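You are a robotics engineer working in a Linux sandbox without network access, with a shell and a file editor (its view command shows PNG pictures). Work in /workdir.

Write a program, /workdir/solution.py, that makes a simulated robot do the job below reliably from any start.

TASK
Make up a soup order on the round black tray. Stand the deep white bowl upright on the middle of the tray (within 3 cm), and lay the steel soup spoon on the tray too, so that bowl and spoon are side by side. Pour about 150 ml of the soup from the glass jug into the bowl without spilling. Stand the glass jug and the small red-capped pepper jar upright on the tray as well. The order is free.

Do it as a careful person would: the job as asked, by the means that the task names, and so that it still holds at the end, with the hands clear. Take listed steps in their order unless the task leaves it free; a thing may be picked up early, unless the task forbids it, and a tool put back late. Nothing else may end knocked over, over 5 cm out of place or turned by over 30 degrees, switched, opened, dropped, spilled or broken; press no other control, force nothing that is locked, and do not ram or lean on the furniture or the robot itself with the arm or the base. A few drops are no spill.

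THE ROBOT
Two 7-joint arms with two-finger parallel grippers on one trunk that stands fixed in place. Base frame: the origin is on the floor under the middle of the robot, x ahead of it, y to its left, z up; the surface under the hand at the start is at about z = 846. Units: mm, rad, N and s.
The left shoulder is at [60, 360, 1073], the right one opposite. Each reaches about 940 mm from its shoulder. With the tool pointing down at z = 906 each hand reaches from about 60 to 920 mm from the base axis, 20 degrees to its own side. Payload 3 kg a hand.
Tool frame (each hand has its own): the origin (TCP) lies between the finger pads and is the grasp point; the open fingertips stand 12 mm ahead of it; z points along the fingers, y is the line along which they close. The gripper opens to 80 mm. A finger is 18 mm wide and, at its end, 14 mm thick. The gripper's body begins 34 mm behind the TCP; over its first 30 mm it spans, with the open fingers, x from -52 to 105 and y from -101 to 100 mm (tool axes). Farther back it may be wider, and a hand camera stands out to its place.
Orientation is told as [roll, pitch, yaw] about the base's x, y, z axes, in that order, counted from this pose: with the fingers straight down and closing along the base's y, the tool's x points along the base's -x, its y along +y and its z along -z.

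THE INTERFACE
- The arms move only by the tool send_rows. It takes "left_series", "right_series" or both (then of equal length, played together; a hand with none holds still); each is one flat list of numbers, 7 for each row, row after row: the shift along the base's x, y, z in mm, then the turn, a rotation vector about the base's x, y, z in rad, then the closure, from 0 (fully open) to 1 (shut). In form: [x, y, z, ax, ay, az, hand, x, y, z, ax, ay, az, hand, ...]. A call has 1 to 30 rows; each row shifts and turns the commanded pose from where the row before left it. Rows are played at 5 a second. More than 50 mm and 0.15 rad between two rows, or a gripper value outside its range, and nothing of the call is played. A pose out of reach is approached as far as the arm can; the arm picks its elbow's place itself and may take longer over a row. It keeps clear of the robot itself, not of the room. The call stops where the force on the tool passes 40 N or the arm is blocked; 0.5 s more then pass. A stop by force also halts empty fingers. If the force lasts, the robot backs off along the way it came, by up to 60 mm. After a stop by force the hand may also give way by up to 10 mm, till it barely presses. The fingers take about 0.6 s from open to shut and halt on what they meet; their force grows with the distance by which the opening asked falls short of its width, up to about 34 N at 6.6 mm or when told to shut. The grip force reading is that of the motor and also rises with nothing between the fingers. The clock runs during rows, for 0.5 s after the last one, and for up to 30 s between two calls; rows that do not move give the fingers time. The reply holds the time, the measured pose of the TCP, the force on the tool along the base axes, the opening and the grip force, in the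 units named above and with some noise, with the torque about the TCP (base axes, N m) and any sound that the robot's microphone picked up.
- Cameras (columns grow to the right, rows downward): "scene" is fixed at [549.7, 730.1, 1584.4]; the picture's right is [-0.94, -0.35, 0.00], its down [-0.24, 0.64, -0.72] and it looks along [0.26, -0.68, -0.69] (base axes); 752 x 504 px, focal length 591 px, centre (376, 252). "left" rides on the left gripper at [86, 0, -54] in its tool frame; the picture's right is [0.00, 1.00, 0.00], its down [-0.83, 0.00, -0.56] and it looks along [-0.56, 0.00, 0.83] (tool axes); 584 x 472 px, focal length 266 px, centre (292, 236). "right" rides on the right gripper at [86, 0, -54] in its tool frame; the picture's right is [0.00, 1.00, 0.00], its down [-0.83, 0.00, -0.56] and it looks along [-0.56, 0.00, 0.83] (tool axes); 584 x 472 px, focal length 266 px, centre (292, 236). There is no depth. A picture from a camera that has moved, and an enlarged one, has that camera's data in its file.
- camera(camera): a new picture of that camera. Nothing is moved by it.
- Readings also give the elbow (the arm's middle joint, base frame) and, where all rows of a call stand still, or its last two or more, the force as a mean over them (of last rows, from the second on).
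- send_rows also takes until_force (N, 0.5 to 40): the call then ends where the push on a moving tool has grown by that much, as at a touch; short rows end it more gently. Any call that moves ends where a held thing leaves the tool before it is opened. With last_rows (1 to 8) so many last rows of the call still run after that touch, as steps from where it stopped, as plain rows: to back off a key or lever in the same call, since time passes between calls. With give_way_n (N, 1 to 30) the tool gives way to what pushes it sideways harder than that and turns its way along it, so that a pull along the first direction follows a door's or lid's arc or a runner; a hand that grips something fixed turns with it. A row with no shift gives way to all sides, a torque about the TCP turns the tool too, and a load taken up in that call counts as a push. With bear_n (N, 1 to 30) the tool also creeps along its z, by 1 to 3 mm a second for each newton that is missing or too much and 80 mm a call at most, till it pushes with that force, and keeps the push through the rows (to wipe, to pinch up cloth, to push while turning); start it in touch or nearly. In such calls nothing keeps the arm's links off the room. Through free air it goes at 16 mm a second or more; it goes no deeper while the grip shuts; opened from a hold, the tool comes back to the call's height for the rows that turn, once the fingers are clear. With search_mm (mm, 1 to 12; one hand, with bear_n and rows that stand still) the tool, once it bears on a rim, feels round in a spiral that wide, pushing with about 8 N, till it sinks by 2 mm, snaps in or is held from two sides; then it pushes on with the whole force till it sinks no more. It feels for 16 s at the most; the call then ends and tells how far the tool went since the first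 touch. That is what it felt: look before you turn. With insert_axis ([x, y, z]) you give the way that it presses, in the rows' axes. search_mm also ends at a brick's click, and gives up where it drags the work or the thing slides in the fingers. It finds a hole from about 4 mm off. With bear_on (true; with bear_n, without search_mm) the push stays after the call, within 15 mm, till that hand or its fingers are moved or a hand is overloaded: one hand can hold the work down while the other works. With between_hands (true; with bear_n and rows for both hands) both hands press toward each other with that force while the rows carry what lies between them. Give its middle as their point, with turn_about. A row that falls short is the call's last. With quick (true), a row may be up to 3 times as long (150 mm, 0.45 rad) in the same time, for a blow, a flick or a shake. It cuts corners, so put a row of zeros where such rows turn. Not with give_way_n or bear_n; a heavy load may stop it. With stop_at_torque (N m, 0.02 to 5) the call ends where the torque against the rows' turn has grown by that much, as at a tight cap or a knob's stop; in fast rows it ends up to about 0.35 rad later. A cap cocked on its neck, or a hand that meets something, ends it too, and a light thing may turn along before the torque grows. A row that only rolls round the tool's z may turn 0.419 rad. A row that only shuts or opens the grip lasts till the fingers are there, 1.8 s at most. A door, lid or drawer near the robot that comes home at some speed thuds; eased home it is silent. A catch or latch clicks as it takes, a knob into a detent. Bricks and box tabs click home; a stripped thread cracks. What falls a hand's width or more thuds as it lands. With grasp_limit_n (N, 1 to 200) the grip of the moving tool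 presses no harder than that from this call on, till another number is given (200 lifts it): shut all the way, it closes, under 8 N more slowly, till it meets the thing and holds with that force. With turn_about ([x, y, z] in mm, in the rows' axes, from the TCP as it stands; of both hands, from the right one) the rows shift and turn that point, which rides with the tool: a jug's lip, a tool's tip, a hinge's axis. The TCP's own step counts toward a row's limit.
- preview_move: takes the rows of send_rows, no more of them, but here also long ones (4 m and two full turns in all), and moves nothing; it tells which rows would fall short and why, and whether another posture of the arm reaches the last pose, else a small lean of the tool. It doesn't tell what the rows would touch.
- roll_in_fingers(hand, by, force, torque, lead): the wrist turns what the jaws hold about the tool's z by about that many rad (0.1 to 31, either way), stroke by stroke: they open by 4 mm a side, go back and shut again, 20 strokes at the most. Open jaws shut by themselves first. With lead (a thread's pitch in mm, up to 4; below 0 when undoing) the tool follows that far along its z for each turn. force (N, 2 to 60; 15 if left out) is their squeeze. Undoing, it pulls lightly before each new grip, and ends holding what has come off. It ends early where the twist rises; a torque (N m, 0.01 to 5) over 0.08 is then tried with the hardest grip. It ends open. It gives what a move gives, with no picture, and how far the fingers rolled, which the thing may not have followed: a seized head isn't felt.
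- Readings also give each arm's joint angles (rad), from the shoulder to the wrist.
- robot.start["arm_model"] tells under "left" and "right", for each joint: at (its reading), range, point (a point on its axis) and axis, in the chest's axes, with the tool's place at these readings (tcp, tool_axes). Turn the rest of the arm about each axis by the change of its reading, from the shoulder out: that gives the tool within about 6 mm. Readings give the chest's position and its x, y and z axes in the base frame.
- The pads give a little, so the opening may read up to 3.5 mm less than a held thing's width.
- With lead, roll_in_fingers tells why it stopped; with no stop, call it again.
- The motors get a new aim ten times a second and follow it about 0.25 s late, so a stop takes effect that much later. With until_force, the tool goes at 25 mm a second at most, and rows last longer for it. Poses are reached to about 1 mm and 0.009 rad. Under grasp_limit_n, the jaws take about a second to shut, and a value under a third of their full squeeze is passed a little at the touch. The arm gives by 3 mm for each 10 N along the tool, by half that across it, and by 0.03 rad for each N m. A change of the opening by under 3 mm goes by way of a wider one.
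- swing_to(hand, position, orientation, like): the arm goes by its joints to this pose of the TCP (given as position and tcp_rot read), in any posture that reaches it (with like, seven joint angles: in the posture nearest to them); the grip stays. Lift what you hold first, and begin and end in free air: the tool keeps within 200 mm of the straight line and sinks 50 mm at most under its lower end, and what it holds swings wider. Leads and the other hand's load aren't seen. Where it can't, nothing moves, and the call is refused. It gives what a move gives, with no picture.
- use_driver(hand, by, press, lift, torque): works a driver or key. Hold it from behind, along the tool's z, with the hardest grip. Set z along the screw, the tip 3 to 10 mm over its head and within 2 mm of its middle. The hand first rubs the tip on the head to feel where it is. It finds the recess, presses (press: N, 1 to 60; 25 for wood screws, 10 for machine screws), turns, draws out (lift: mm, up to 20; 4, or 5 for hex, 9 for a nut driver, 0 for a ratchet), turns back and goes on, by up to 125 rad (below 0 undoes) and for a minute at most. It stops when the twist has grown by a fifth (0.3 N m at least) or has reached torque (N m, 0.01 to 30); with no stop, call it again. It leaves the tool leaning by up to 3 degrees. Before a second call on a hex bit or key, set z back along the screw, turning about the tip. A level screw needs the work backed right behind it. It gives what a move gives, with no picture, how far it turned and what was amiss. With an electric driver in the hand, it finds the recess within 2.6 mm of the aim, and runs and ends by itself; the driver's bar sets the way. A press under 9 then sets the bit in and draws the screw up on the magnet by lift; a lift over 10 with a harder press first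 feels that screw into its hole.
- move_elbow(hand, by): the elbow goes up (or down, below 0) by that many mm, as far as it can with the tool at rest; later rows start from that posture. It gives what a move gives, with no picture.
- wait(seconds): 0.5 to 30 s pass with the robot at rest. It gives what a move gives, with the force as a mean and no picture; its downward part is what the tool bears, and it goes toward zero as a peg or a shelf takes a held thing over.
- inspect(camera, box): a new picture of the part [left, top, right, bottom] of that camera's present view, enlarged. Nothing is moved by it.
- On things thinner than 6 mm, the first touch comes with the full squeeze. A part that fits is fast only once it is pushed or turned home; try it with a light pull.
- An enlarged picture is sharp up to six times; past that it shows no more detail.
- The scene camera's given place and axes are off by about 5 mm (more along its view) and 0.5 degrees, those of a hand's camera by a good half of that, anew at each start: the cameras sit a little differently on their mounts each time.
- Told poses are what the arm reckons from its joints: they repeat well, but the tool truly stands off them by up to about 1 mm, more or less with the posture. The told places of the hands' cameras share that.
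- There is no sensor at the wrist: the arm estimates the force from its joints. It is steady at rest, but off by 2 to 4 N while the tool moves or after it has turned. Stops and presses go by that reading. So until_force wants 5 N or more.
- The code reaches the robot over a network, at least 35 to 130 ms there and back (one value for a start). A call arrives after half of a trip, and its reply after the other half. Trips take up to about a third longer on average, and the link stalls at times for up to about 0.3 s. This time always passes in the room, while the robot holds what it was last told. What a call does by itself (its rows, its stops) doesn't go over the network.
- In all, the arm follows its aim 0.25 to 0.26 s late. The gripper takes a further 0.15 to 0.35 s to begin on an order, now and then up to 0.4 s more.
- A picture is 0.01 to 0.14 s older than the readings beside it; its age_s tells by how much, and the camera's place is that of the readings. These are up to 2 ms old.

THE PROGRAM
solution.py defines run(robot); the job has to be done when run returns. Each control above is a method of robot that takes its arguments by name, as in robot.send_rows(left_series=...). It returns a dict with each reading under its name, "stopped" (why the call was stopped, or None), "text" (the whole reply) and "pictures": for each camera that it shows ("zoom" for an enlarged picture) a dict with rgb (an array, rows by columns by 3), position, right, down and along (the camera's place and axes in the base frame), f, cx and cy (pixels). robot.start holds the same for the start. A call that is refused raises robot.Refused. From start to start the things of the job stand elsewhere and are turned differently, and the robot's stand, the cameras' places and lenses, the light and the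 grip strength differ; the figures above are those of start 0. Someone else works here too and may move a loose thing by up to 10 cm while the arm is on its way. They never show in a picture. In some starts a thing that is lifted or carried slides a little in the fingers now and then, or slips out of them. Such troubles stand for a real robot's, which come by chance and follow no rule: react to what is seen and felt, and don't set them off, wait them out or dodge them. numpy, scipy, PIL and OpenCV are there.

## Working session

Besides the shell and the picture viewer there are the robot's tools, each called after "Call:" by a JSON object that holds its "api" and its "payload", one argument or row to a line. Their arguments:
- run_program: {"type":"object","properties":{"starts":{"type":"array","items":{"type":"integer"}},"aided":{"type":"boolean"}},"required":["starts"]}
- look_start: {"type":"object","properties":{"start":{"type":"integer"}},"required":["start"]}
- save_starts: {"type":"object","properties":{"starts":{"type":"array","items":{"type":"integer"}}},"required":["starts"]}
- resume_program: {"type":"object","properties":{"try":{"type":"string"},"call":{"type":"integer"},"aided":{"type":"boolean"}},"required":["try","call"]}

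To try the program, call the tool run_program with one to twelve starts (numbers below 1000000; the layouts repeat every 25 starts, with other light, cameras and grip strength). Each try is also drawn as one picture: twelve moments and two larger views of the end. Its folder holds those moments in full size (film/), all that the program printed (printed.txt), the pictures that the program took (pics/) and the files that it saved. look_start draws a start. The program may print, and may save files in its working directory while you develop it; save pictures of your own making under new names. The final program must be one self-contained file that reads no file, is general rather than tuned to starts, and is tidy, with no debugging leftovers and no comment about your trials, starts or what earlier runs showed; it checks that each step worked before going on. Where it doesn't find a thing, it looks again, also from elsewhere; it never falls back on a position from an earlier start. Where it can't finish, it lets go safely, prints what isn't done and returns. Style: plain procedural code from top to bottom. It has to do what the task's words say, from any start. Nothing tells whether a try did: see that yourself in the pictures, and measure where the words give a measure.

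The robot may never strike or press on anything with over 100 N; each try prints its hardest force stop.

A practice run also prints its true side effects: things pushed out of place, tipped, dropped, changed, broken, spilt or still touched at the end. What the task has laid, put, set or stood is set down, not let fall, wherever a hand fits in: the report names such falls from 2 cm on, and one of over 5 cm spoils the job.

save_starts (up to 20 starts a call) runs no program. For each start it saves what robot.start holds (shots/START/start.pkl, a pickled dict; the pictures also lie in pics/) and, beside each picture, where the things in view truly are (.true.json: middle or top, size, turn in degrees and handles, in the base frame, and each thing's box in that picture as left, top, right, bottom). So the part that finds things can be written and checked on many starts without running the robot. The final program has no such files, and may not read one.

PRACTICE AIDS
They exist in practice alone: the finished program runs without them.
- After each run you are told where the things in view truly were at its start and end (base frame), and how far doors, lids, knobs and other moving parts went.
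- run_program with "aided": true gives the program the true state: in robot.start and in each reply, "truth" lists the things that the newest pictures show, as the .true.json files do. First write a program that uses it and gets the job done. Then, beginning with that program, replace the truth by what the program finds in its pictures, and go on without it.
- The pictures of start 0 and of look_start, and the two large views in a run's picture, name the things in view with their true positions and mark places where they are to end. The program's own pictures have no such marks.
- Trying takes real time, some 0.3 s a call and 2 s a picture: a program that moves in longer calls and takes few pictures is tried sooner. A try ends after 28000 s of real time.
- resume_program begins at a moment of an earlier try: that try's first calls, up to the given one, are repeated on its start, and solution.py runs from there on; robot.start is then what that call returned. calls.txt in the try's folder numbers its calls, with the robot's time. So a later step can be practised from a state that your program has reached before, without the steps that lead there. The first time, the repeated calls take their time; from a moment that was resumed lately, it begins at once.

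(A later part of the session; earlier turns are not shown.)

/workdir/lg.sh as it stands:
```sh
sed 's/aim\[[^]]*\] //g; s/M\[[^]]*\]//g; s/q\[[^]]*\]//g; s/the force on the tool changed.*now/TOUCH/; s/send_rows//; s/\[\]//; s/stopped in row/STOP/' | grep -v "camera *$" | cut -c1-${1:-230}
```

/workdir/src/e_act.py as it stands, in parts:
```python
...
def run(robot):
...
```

View /workdir/runs/020_start88/film.png

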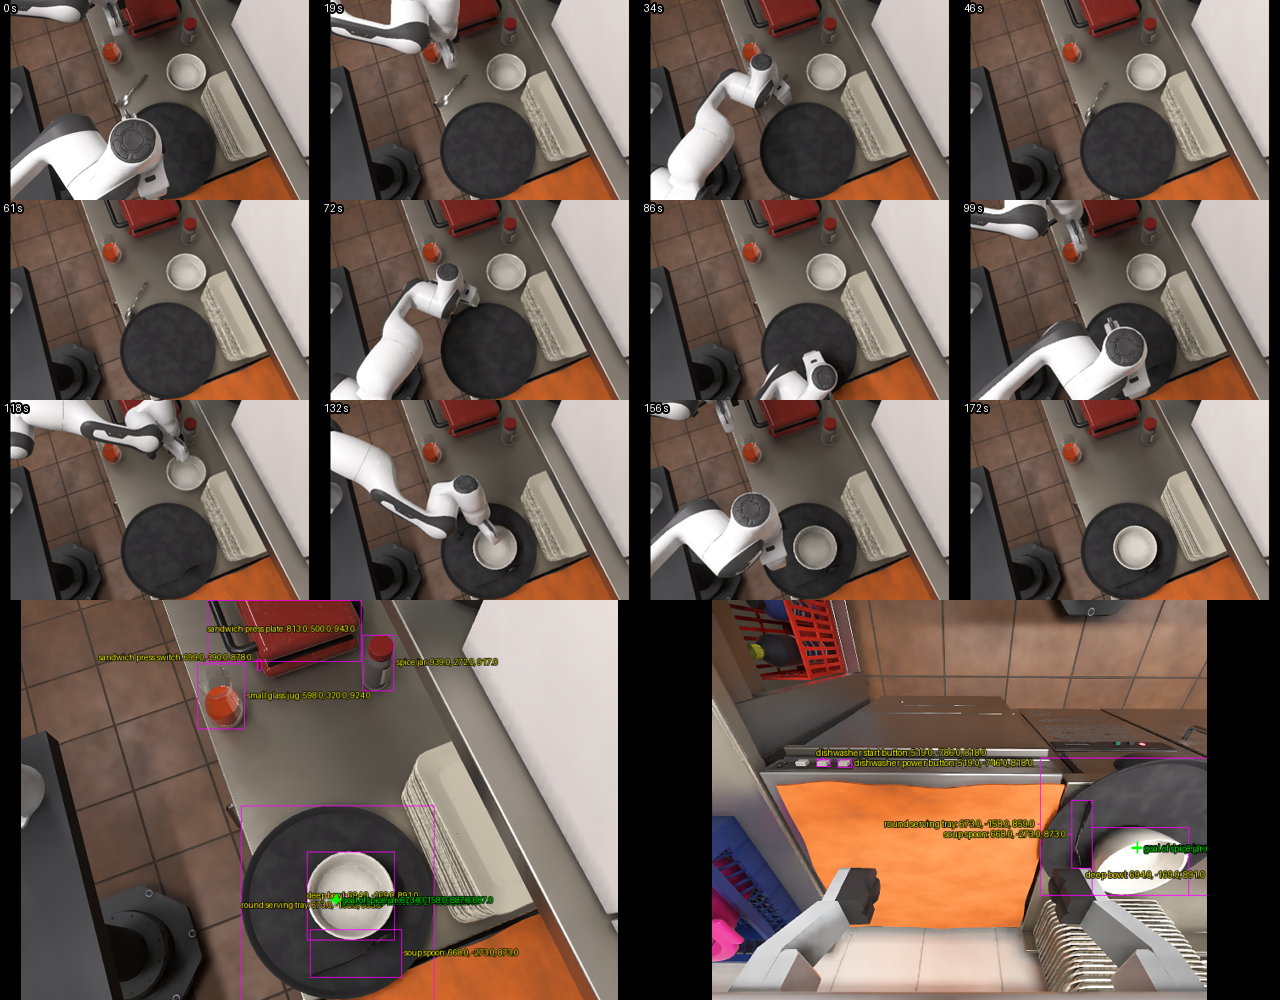

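```bash
cd /workdir && grep -l "left the tool" runs/*/log.txt runs/*/printed.txt 2>/dev/null | tr '\n' ' '; ls runs | tr '\n' ' '; df -h /workdir | tail -1
```

```text
runs/013_start69/log.txt runs/014_start75/log.txt runs/014_start96/log.txt runs/015_start78/log.txt runs/015_start79/log.txt runs/015_start85/log.txt runs/016_start14/log.txt runs/020_start88/log.txt runs/020_start95/log.txt 003_start0 004_start11 005_start11 006_start11 007_start11 008_start11 009_start26 009_start27 009_start31 010_start25 010_start28 010_start29 010_start30 010_start33 010_start34 010_start35 010_start37 010_start38 010_start39 010_start40 010_start41 011_start32 011_start36 011_start42 011_start43 011_start44 011_start45 011_start46 011_start47 011_start48 011_start49 012_start50 012_start51 012_start71 013_start52 013_start55 013_start56 013_start58 013_start60 013_start62 013_start64 013_start65 013_start68 013_start69 013_start72 013_start74 014_start75 014_start96 015_start76 015_start77 015_start78 015_start79 015_start80 015_start81 015_start82 015_start83 015_start84 015_start85 015_start86 015_start87 016_start0 016_start14 016_start20 016_start23 016_start7 016_start9 017_start1 018_start1 018_start10 018_start13 018_start15 018_start17 018_start22 018_start4 018_start6 019_start0 019_start14 019_start20 019_start23 019_start7 019_start9 020_start121 020_start88 020_start89 020_start90 020_start91 020_start92 020_start93 020_start94 020_start95 020_start97 020_start98 020_start99 /dev/vda        252G  4.6G   77G   6% /
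```

Call:
{"api": "run_program", "payload": {
  "starts": [88,95],
  "aided": true
}}

```text
start 88: the program ran to its end; ended at 312 s after 146 calls; force stops 0; side effects: none; picture: runs/021_start88/film.png
truly, at the start (base frame, mm): deep bowl middle [855.0, 104.0, 883.0], turned -90.0 degrees; round serving tray middle [670.0, -155.0, 859.0], turned -90.0 degrees; soup spoon middle [623.0, 127.0, 858.0], turned -150.0 degrees; small glass jug middle [598.0, 320.0, 924.0], turned 67.0 degrees; spice jar middle [939.0, 272.0, 917.0], turned 113.0 degrees; sandwich press switch middle [699.0, 390.0, 878.0], turned to -7.0 degrees (shut -7.0, open 7.0); sandwich press plate middle [813.0, 500.0, 943.0], turned to -0.0 degrees (shut 0.0, open 100.0); sandwich press middle [836.0, 500.0, 884.0], turned -90.0 degrees; oblong plate middle [971.0, -150.0, 1053.0], turned -89.0 degrees; oblong plate middle [973.0, -147.0, 1042.0], turned -89.0 degrees; oblong plate middle [973.0, -150.0, 1032.0], turned -89.0 degrees; oblong plate middle [973.0, -147.0, 1021.0], turned -91.0 degrees; oblong plate middle [970.0, -149.0, 1010.0], turned -91.0 degrees
truly, at the end (base frame, mm): deep bowl middle [676.0, -161.0, 891.0], turned -97.0 degrees; round serving tray middle [670.0, -155.0, 859.0], turned -90.0 degrees; soup spoon middle [668.0, -278.0, 866.0], turned 0.0 degrees; small glass jug middle [567.0, -78.0, 932.0], turned 57.0 degrees; spice jar middle [696.0, -34.0, 925.0], turned 38.0 degrees; sandwich press switch middle [699.0, 390.0, 878.0], turned to -7.0 degrees (shut -7.0, open 7.0); dishwasher power button middle [519.0, -746.0, 818.0], slid to -0.0 (shut 0.0, open 4.0); dishwasher start button middle [519.0, -786.0, 818.0],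 slid to -0.0 (shut 0.0, open 4.0); sandwich press plate middle [813.0, 500.0, 943.0], turned to -0.0 degrees (shut 0.0, open 100.0)
truly, parts that move: sandwich press switch turns from -7 (shut) to 7 (open) degrees: -7 at the start, -7 to -7 on the way, -7 at the end; sandwich press plate turns from 0 (shut) to 100 (open) degrees: -0 at the start, -0 to -0 on the way, -0 at the end; fridge counter cutlery drawer slides from 0 (shut) to 344 (open) mm: 0 at the start, 0 to 0 on the way, 0 at the end; fridge counter defrost button slides from 0 (shut) to 4 (open) mm: -0 at the start, -0 to -0 on the way, -0 at the end; fridge counter power button slides from 0 (shut) to 4 (open) mm: -0 at the start, -0 to -0 on the way, -0 at the end; dishwasher power button slides from 0 (shut) to 4 (open) mm: -0 at the start, -0 to -0 on the way, -0 at the end; dishwasher start button slides from 0 (shut) to 4 (open) mm: -0 at the start, -0 to -0 on the way, -0 at the end
Poured: 142 ml.
The order is made up.

start 95: the program ran to its end; ended at 357 s after 164 calls; force stops 0; side effects: none; picture: runs/021_start95/film.png
truly, at the start (base frame, mm): deep bowl middle [855.0, 4.0, 883.0], turned -90.0 degrees; round serving tray middle [670.0, -255.0, 859.0], turned -90.0 degrees; soup spoon middle [650.0, 35.0, 858.0], turned -90.0 degrees; small glass jug middle [630.0, 189.0, 924.0], turned -90.0 degrees; spice jar middle [812.0, 191.0, 917.0], turned 61.0 degrees; sandwich press switch middle [699.0, 290.0, 878.0], turned to -7.0 degrees (shut -7.0, open 7.0); sandwich press plate middle [813.0, 400.0, 943.0], turned to -0.0 degrees (shut 0.0, open 100.0); side plate middle [971.0, 301.0, 1388.0], turned -90.0 degrees; side plate middle [969.0, 299.0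, 1397.0], turned -90.0 degrees; side plate middle [970.0, 299.0, 1406.0], turned -90.0 degrees; side plate middle [969.0, 300.0, 1415.0], turned -91.0 degrees; side plate middle [970.0, 301.0, 1424.0], turned -90.0 degrees; side plate middle [969.0, 299.0, 1433.0], turned -90.0 degrees; side plate middle [969.0, 300.0, 1442.0], turned -90.0 degrees; stove kettle middle [965.0, 15.0, 1490.0], turned 10.0 degrees; sandwich press middle [836.0, 400.0, 884.0], turned -90.0 degrees
truly, at the end (base frame, mm): deep bowl middle [682.0, -259.0, 891.0], turned -93.0 degrees; round serving tray middle [670.0, -255.0, 859.0], turned -90.0 degrees; soup spoon middle [684.0, -378.0, 866.0], turned 0.0 degrees; small glass jug middle [568.0, -178.0, 932.0], turned 47.0 degrees; spice jar middle [699.0, -129.0, 925.0], turned 16.0 degrees
truly, parts that move: sandwich press switch turns from -7 (shut) to 7 (open) degrees: -7 at the start, -7 to -7 on the way, -7 at the end; sandwich press plate turns from 0 (shut) to 100 (open) degrees: -0 at the start, -0 to -0 on the way, -0 at the end; fridge counter cutlery drawer slides from 0 (shut) to 344 (open) mm: 0 at the start, 0 to 0 on the way, 0 at the end; fridge counter defrost button slides from 0 (shut) to 4 (open) mm: -0 at the start, -0 to -0 on the way, -0 at the end; fridge counter power button slides from 0 (shut) to 4 (open) mm: -0 at the start, -0 to -0 on the way, -0 at the end; toaster browning dial turns from 0 (shut) to 250 (open) degrees: 100 at the start, 100 to 100 on the way, 100 at the end
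The spoon did not arrive.
Poured: 147 ml.
The order is made up.
```

```bash
cd /workdir && python wid.py 21 spoon jug bowl jar pour| grep -v "^[a-z]"; cat runs/021_start95/log.txt | sh lg.sh 190 | grep -E "spoon\[|jug\[|bowl\[|jar\[" | cut -c1-170 | head -40; sed -n 30,34p runs/015_start78/log.txt | cut -c1-200; ls runs/013_start69 runs/010_start25; grep -m3 next_plan runs/015_start78/log.txt runs/013_start69/log.txt
```

```text
  021_88 [865, 0, 0] 7.6 7.2 6.4 6.4 6.4 dz1.0 
  021_95 [865, 0, 0] 6.6 0.0 dz28.7 
  021_95 [869, 0, 0] 6.4 6.4 6.4 6.2 dz-9.0 
  021_88 [983, 0, 0] 65.6 65.6 65.6 65.6 dz0.1 
  021_95 [983, 0, 0] 65.6 65.6 65.6 65.6 65.6 dz0.1 
  021_88 [898, -20, 0] 4.4 4.4 4.4 4.4 4.4 dz0.3 
  021_95 [898, -20, 0] 8.2 8.0 8.0 8.0 8.0 dz0.4 
  021_88 [974, 0, -35] 50.0 50.0 50.0 50.0 dz0.5 
  021_95 [974, 0, 20] 50.3 50.3 50.3 50.3 dz-0.1 
  021_88 [969, 0, 0] 62.4 62.4 62.4 62.4 62.4 62.4 62.4 62.4 dz0.6 
  021_95 [969, 0, 0] 62.6 62.6 62.6 62.6 62.6 62.5 62.5 62.5 dz0.3 
42.5  r [647.4, 11.6, 900.9] w0.0 F[0.0, -0.8, -1.6]      spoon[648.0, 28.0, 863.0] y-89.0 t5 f849.0
74.7  r [649.6, 8.3, 871.8] w6.4 F[1.0, 2.8, 3.1]      spoon[650.0, 16.0, 866.0] y-89.0 t5 f849.0
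77.2  r [646.7, 5.3, 900.1] w6.4 F[-0.4, -0.2, -2.1]      spoon[646.0, 13.0, 894.0] y-86.0 t5 f877.0
83.4  r [689.3, -378.9, 899.9] w6.4 F[1.1, 1.9, -1.7]      spoon[682.0, -378.0, 894.0] y0.0 t5 f878.0
87.2  r [690.3, -378.1, 870.8] w6.2 F[1.2, -2.5, 1.6]   STOP 16 (right hand): TOUCH    spoon[683.0, -378.0, 866.0] y0.0 t0 f858.0
122.8  l [803.6, 53.8, 898.8] w8.2 F[2.2, -0.3, 2.7]      bowl[854.0, 2.0, 884.0] y-92.0 t1 f849.0
124.9  l [802.2, 54.3, 940.3] w8.0 F[-1.1, -1.6, -4.8]      bowl[851.0, 2.0, 922.0] y-93.0 t4 f881.0
130.7  l [627.7, -211.6, 941.8] w8.0 F[-0.4, -0.3, -4.4]      bowl[678.0, -263.0, 924.0] y-93.0 t3 f886.0
131.8  l [630.8, -207.1, 942.0] w8.0 F[-0.1, -1.2, -4.1]      bowl[681.0, -259.0, 924.0] y-93.0 t3 f886.0
136.1  l [631.5, -207.1, 907.2] w8.0 F[0.0, 1.1, -1.2]   STOP 19 (left hand): TOUCH l   bowl[682.0, -259.0, 892.0] y-93.0 t1 f857.0
168.6  l [628.8, 199.9, 1014.4] w65.6 F[-0.7, 0.4, -6.3]      jug[629.0, 189.0, 956.0] y-90.0 t0 f882.0
172.6  l [567.9, 17.9, 1014.7] w65.6 F[-1.8, 0.6, -3.8]      jug[578.0, 16.0, 957.0] y-13.0 t1 f882.0
176.3  l [562.2, -186.9, 1015.7] w65.6 F[-3.1, 1.0, -3.2]      jug[570.0, -178.0, 957.0] y47.0 t0 f883.0
179.7  l [562.0, -187.2, 990.3] w65.6 F[0.5, -0.6, -3.4]   STOP 14 (left hand): TOUCH l   jug[570.0, -179.0, 932.0] y47.0 t0 f858.0
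229.8  l [809.3, 189.3, 1005.2] w50.3 F[-0.1, 0.1, -2.9]      jar[810.0, 190.0, 949.0] y61.0 t1 f881.0
235.4  l [696.6, -131.4, 1006.1] w50.3 F[1.2, -0.4, -1.9]      jar[698.0, -131.0, 950.0] y16.0 t0 f882.0
238.9  l [697.2, -129.1, 981.6] w50.3 F[0.5, 0.2, 0.2]   STOP 14 (left hand): TOUCH l   jar[698.0, -129.0, 926.0] y16.0 t0 f858.0
290.8  r [629.9, -217.7, 1052.5] w62.6 F[-0.6, 1.6, -4.6]      jug[626.0, -202.0, 1019.0] y47.0 t23 f933.0
294.4  r [626.9, -216.7, 1038.1] w62.6 F[0.8, 1.5, -3.2]      jug[609.0, -188.0, 1022.0] y48.0 t64 f951.0
300.4  r [630.3, -218.7, 1039.5] w62.6 F[0.7, 1.7, -3.2]      jug[610.0, -189.0, 1029.0] y49.0 t73 f965.0
306.2  r [632.9, -221.1, 1039.1] w62.6 F[1.9, 2.6, -2.3]      jug[612.0, -190.0, 1034.0] y49.0 t82 f980.0
314.9  r [627.2, -217.1, 1048.7] w62.5 F[-0.1, 0.1, -3.7]      jug[618.0, -196.0, 1019.0] y47.0 t35 f933.0
319.0  r [562.4, -186.1, 993.6] w62.5 F[-1.1, 0.5, -4.0]      jug[570.0, -179.0, 957.0] y47.0 t1 f882.0
322.5  r [561.8, -185.6, 968.8] w62.5 F[1.0, -0.6, -3.2]   STOP 15 (right hand): TOUCH    jug[568.0, -179.0, 932.0] y47.0 t0 f858.0
28.9 send_rows r [621.1, 65.6, 914.4] aim[0. 0. 0.] w38.1 F[-0.7, -0.5, -0.3] M[-0.05, -0.04, 0.3] q[ 0.5  0.7  0.2  1.5 -0.1  1.   0.8]  [] 
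28.9 camera  [] 
# fit line_up spoon [615.3  53.6 850.  167.6] d[ -6.  -11.4   0.   -7.2] q0.05 
33.7 send_rows r [419.9, -520.0, 1160.9] aim[ 0.   0.  -5.2] w38.1 F[0.8, 0.7, 0.1] M[0.05, 0.02, 0.24] q[-0.  -0.6 -0.3  2.4 -0.2  1.3 -0.3]  [] 
36.5 send_rows l [629.0, 176.3, 1159.8] aim[0. 0. 0.] w79.9 F[1.5, -0.3, -1.1] M[-0.14, 0.21, 0.04] q[ 0.2  0.1  0.1  1.7 -0.   1.3  0.3] r [628.9, -264.3, 1160.1] aim[0. 0. 0.] w79.9 F[0.5, 0.6, -0.9
runs/010_start25:
calls.txt
film
film.png
out.pkl
pics
printed.txt
solution.py

runs/013_start69:
calls.txt
film
film.png
log.txt
out.pkl
pics
printed.txt
solution.py
```

```bash
cd /workdir && grep -h "^# " runs/015_start78/log.txt | cut -d' ' -f2 | sort | uniq -c; grep -m2 "^# next_t" runs/015_start78/log.txt; sed -i 's/# next_plan \\\[/# next_\\w+ \\[/' wid.py; python - <<'E'
import subprocess
out=subprocess.run('python wid.py 12 spoon bowl jug jar pour',shell=True,capture_output=True,text=True,cwd='/workdir'); print(out.stderr)
n=0
for l in out.stdout.split('\n'):
    if not l.startswith(' '): print(n,'\n',l); n=0; continue
    if l.split()[0][:3] in('016','018','019'): continue
    n+=1
    dz=float(l.split('dz')[1].split()[0]); w=list(map(float,l.split(']')[1].split('dz')[0].split()))
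    if abs(dz)>3 or max(w)-min(w)>1.3: print(l)
E
```

```text
      2 camera_error
     34 find
      2 find_handle
      8 find_spoon
     16 fit
      8 next_transfer
      2 pour
      3 surface_level
# next_transfer ['spoon', 'bowl', 'jug', 'jar'] spoon right c12 [621.3  65.  865.    0.    0.   -5.2] [ 668.8 -326.8  858.   180. ]
# next_transfer ['spoon', 'bowl', 'jug', 'jar'] spoon right c17 [673.2 129.6 865.    0.    0.  -13.4] [ 668.6 -327.   858.   180. ]

0 
 spoon
  015_79 [869, 8, 0] 10.9 11.1 0.0 dz27.9 L
  015_79 [870, -8, 15] 15.2 13.1 8.1 8.1 dz-13.0 
  020_88 [865, 0, 0] 6.8 6.8 0.0 dz29.3 L
  020_95 [865, 0, 0] 6.7 7.8 0.0 dz28.2 L
  020_95 [869, 0, 0] 10.4 6.2 6.2 6.2 dz-4.8 
  021_95 [865, 0, 0] 6.6 0.0 dz28.7 
  021_95 [869, 0, 0] 6.4 6.4 6.4 6.2 dz-9.0 
32 
 bowl
  015_78 [898, 20, 0] 8.5 8.1 7.8 7.8 7.8 dz9.1 
  015_84 [898, -20, 0] 8.5 8.1 7.8 7.8 7.8 dz8.7 
  020_88 [898, -20, 0] 4.4 4.4 4.8 4.4 4.4 dz24.3 
27 
 jug
  014_96 [978, 0, 0] 61.2 61.2 0.0 dz24.6 L
  020_95 [983, 0, 0] 65.8 67.2 67.2 0.0 dz26.7 L
28 
 jar
  014_75 [974, 0, -50] 49.7 49.7 0.0 dz25.1 L
  015_85 [974, 0, 20] 50.4 50.4 0.0 dz23.1 L
26 
 pour
  015_78 [969, 0, 0] 62.9 62.2 62.2 62.2 62.2 62.2 62.2 dz3.8 
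  015_78 [969, 0, 0] 62.5 0.0 dz80.3 L
  015_83 [969, 0, 0] 62.8 62.5 62.4 62.4 62.4 62.4 62.4 dz3.5 
  020_121 [969, 0, 0] 62.9 62.9 62.2 62.2 62.2 61.9 61.9 61.9 dz3.1 
26 
 
```

```bash
cd /workdir && cat runs/015_start78/log.txt | sh lg.sh 150 | sed -n '/surface_level/,$p' | grep -v " r .* l \| l .* r \|inspect" | head -70; cat runs/015_start78/printed.txt
```

```text
# surface_level 65.75 260ml q0.91
244.0  l [418.8, 520.6, 1160.0] w79.9 F[0.0, -1.5, 1.1]     
248.7 swing_to r [515.9, -192.2, 1118.9] w79.9 F[-0.7, 1.2, 7.3]     
250.7  r [515.1, -191.7, 969.1] w79.9 F[-1.2, 0.2, 7.2]     
# fit line_up jug [ 560.9 -132.5  858.    52. ] d[3.5 0.9 0.  0. ] q0.78 
251.9  r [522.6, -185.6, 969.3] w79.9 F[-1.2, -0.8, 6.7]     
# fit line_up jug [ 560.4 -133.1  858.    52. ] d[0.5 0.9 0.  0. ] q0.77 
255.4  r [558.7, -136.3, 968.8] w79.9 F[-1.6, 0.8, 0.4]     
257.0  r [558.8, -136.4, 968.8] w62.9 F[-1.7, 0.9, 1.1]     
263.6  r [619.4, -175.9, 1038.3] w62.2 F[-1.4, 1.9, -4.0]     
269.5  r [621.2, -178.0, 1039.4] w62.2 F[-1.3, 1.3, -5.5]     
275.3  r [624.0, -180.3, 1039.4] w62.2 F[-2.6, 2.0, -4.8]     
279.8 wait   
283.8  r [618.7, -175.7, 1048.1] w62.2 F[-1.0, 2.5, -4.6]     
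287.8  r [558.3, -135.5, 993.5] w62.2 F[-1.2, 2.0, -2.2]     
291.0  r [559.0, -135.7, 972.6] w62.2 F[0.4, 0.3, -4.4]   STOP 13 (right hand): TOUCH   
292.5  r [558.7, -135.7, 972.6] w79.9 F[0.9, 0.5, -0.8]     
294.7  r [517.6, -192.0, 972.9] w79.9 F[1.4, 0.6, -1.6]     
296.6  r [515.6, -192.1, 1118.6] w79.9 F[0.7, -0.2, -1.8]     
300.3 swing_to r [420.4, -520.2, 1159.8] w79.9 F[2.2, -3.3, -8.3]     
# pour True tilt 81.7
# find tray [ 669.  -203.1  850.     0. ] q0.85 
# find bowl [ 673.6 -213.8  858.     0. ] q0.88 
# find jar [693.6 -78.7 858.    0. ] q0.88 
# find jug [ 558.  -134.5  858.     0. ] q0.72 
# find_spoon [ 667.3 -324.8  858.   178.5] q0.55 
# next_transfer  None
318.7  l [538.2, -2.8, 1000.1] w79.9 F[1.0, -1.8, 1.5]     
# surface_level 36.0 126ml q0.95
324.2  l [419.8, 518.3, 1160.0] w79.9 F[0.3, -2.0, 1.4]     
327.9 swing_to r [516.3, -193.5, 1119.4] w79.9 F[0.2, 0.2, -1.5]     
329.9  r [515.6, -192.4, 968.5] w79.9 F[-0.2, 0.0, -0.6]     
# fit line_up jug [ 558.5 -137.5  858.    52. ] d[ 0.5 -3.   0.   0. ] q0.76 
331.1  r [522.1, -188.6, 969.7] w79.9 F[-1.3, -0.8, -0.5]     
# fit line_up jug [ 558.4 -137.3  858.    52. ] d[-0.9 -0.9  0.   0. ] q0.74 
334.6  r [557.9, -138.5, 968.7] w79.9 F[1.3, -0.5, -0.3]     
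336.2  r [557.9, -138.4, 968.3] w62.5 F[1.7, -0.7, -0.7]     
338.7  r [560.2, -139.1, 1048.6] w0.0 F[2.3, -0.3, -1.1]   STOP 10 (right hand): the held thing left the tool; the commanded pose is now the measured 
340.1  r [560.7, -138.7, 1049.4] w79.9 F[1.8, -0.4, -1.2]     
342.4  r [519.1, -196.0, 1048.3] w79.9 F[2.2, 1.4, -1.1]     
343.8  r [515.6, -192.5, 1119.1] w79.9 F[2.4, -0.4, -0.9]     
347.4 swing_to r [419.9, -520.6, 1160.6] w79.9 F[4.3, -2.1, -8.9]     
# pour False tilt 82.6
# find tray [ 668.2 -203.8  850.     0. ] q0.83 
# find bowl [ 674.8 -213.5  858.     0. ] q0.88 
# find jar [693.8 -79.2 858.    0. ] q0.88 
# find jug [ 554.1 -135.6  858.     0. ] q0.70 
# find_spoon [ 667.1 -324.5  858.   178.9] q0.55 
# next_transfer  None
367.2  l [534.4, -5.8, 1000.7] w79.9 F[0.9, -1.9, 3.2]     
# surface_level 35.25 123ml q0.95
372.6  l [419.9, 519.1, 1159.8] w79.9 F[-1.0, -0.9, -0.5]     
The spoon is not where it was.
Poured: 138 ml.
The order is made up.
```

```bash
cd /workdir && for r in 013_start69 014_start75 014_start96 015_start85 016_start14; do echo $r; cat runs/$r/log.txt | sh lg.sh 260 | sed 's/: the held thing.*measured one/ LEFT/' | grep -B2 -A1 "LEFT"; done
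```

```text
013_start69
184.7  l [914.8, 244.9, 979.0] w50.1 F[-0.5, 1.1, 5.0]    
186.4  l [901.2, 241.7, 1001.9] w50.1 F[1.2, -0.7, -1.4]     jar[902.0, 238.0, 940.0] y-97.0 t2 f872.0
189.6  l [808.2, 58.7, 1006.1] w0.0 F[-0.6, -0.2, -0.3]  STOP 13 (left hand) LEFT   jar[851.0, 130.0, 918.0] y-114.0 t0 f850.0
191.0  l [809.0, 60.4, 1005.4] w79.8 F[0.3, -0.3, -0.3]    
014_start75
216.6  l [986.6, 252.1, 973.4] w49.7 F[0.6, -1.7, -1.4]     
218.6  l [961.9, 250.1, 1005.1] w49.7 F[0.9, 1.0, -2.7]      jar[952.0, 250.0, 949.0] y-20.0 t0 f882.0
221.8  l [895.1, 131.4, 1006.5] w0.0 F[0.8, 0.5, 0.3]   STOP 13 (left hand) LEFT   jar[907.0, 116.0, 880.0] y-5.0 t90 f838.0
223.5  l [895.4, 130.7, 1006.9] w79.9 F[0.9, -0.7, -0.4]     
014_start96
117.7  r [552.3, -36.8, 978.2] w61.2 F[-1.7, -0.3, -0.5]     
119.5  r [551.1, -33.5, 1008.9] w61.2 F[-0.9, -0.1, -9.2]      jug[547.0, -44.0, 955.0] y-108.0 t0 f880.0
122.0  r [519.0, -164.0, 1010.8] w0.0 F[-1.5, -1.2, -4.0]   STOP 10 (right hand) LEFT   jug[539.0, -103.0, 924.0] y-86.0 t0 f850.0
123.4  r [519.9, -162.8, 1010.6] w80.1 F[-1.2, -1.3, -4.1]     
015_start85
186.8  l [620.4, 338.1, 974.3] w50.4 F[0.6, -0.6, -0.9]     
188.8  l [605.6, 324.6, 1006.1] w50.4 F[-0.4, 0.6, -5.4]     
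191.8  l [654.5, 139.8, 1005.4] w0.0 F[0.9, -0.9, -0.2]   STOP 13 (left hand) LEFT  
193.2  l [654.8, 140.3, 1005.3] w79.8 F[-1.0, -0.3, -0.3]     
016_start14
36.3  r [633.8, 99.8, 864.3] w6.4 F[-0.9, 0.2, 1.5]     
38.3  r [635.1, 100.3, 901.2] w8.0 F[0.5, -1.6, -1.2]      spoon[622.0, 112.0, 861.0] y-42.0 t2 f849.0
39.5  r [637.8, 85.1, 901.3] w0.0 F[0.2, 0.6, -0.6]   STOP 4 (right hand) LEFT   spoon[622.0, 113.0, 858.0] y-42.0 t0 f850.0
41.0  r [636.9, 87.3, 901.1] w38.0 F[1.0, 0.9, -0.1]     
```

```bash
cd /workdir && for n in spoon pour jar; do python wid.py 12 $n | awk -F']' 'NR>1{split($2,a," "); printf "%s ",a[1]}'; echo; done; grep -n "" runs/020_start88/calls.txt | sed -n 24,44p | cut -c1-110; ls runs/020_start88/pics | tr '\n' ' '
```

```text
9.4 7.3 8.6 7.5 7.0 10.9 15.2 7.7 6.3 7.8 9.7 7.4 7.3 7.4 7.6 6.4 6.4 6.4 7.0 6.6 6.5 7.2 7.5 6.5 6.3 8.6 7.0 8.6 8.1 16.6 6.8 8.7 6.5 0.0 6.5 7.0 6.5 6.6 6.3 6.4 6.6 6.6 7.3 7.4 6.7 6.8 2.8 6.9 6.9 7.7 6.7 6.4 6.6 6.7 10.4 6.5 6.7 7.3 7.6 6.6 6.4 
62.6 62.7 62.4 62.8 62.9 62.5 62.9 62.6 62.6 62.8 62.9 63.0 63.0 62.6 62.9 62.3 62.8 62.4 62.9 62.8 62.8 62.2 62.6 62.0 62.4 62.6 
49.7 49.9 49.9 50.5 50.0 49.9 50.0 50.0 49.9 50.3 50.4 49.9 49.9 50.2 50.3 49.9 49.9 50.2 50.2 50.0 50.4 50.3 50.0 49.9 49.8 50.0 50.3 
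24:24 34.2 s send_rows
25:25 36.2 s send_rows
26:26 38.8 s send_rows
27:27 40.0 s send_rows
28:28 41.7 s send_rows
29:29 45.7 s send_rows
30:30 49.0 s send_rows
31:31 49.0 s camera
32:32 49.0 s camera
33:33 51.0 s send_rows
34:34 51.1 s camera
35:35 51.1 s camera
36:36 60.7 s send_rows
37:37 61.5 s preview_move
38:38 66.6 s send_rows
39:39 66.6 s camera
40:40 67.8 s send_rows
41:41 67.9 s camera
42:42 70.5 s send_rows
43:43 71.8 s send_rows
44:44 74.5 s send_rows
000_left.json 000_left.png 000_right.json 000_right.png 000_scene.json 000_scene.png 002_left.json 002_left.png 003_right.json 003_right.png 005_left.json 005_left.png 006_right.json 006_right.png 010_left.json 010_left.png 011_zoom.json 011_zoom.png 013_left.json 013_left.png 014_zoom.json 014_zoom.png 017_left.json 017_left.png 018_zoom.json 018_zoom.png 023_right.json 023_right.png 025_right.json 025_right.png 037_left.json 037_left.png 038_right.json 038_right.png 041_left.json 041_left.png 042_right.json 042_right.png 048_right.json 048_right.png 050_right.json 050_right.png 065_left.json 065_left.png 067_right.json 067_right.png 069_left.json 069_left.png 070_right.json 070_right.png 075_left.json 075_left.png 078_left.json 078_left.png 084_left.json 084_left.png 093_left.json 093_left.png 094_right.json 094_right.png 096_left.json 096_left.png 097_right.json 097_right.png 100_left.json 100_left.png 101_right.json 101_right.png 103_left.json 103_left.png 104_right.json 104_right.png 106_left.json 106_left.png 107_right.json 107_right.png 110_left.json 110_left.png 111_right.json 111_right.png 
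```

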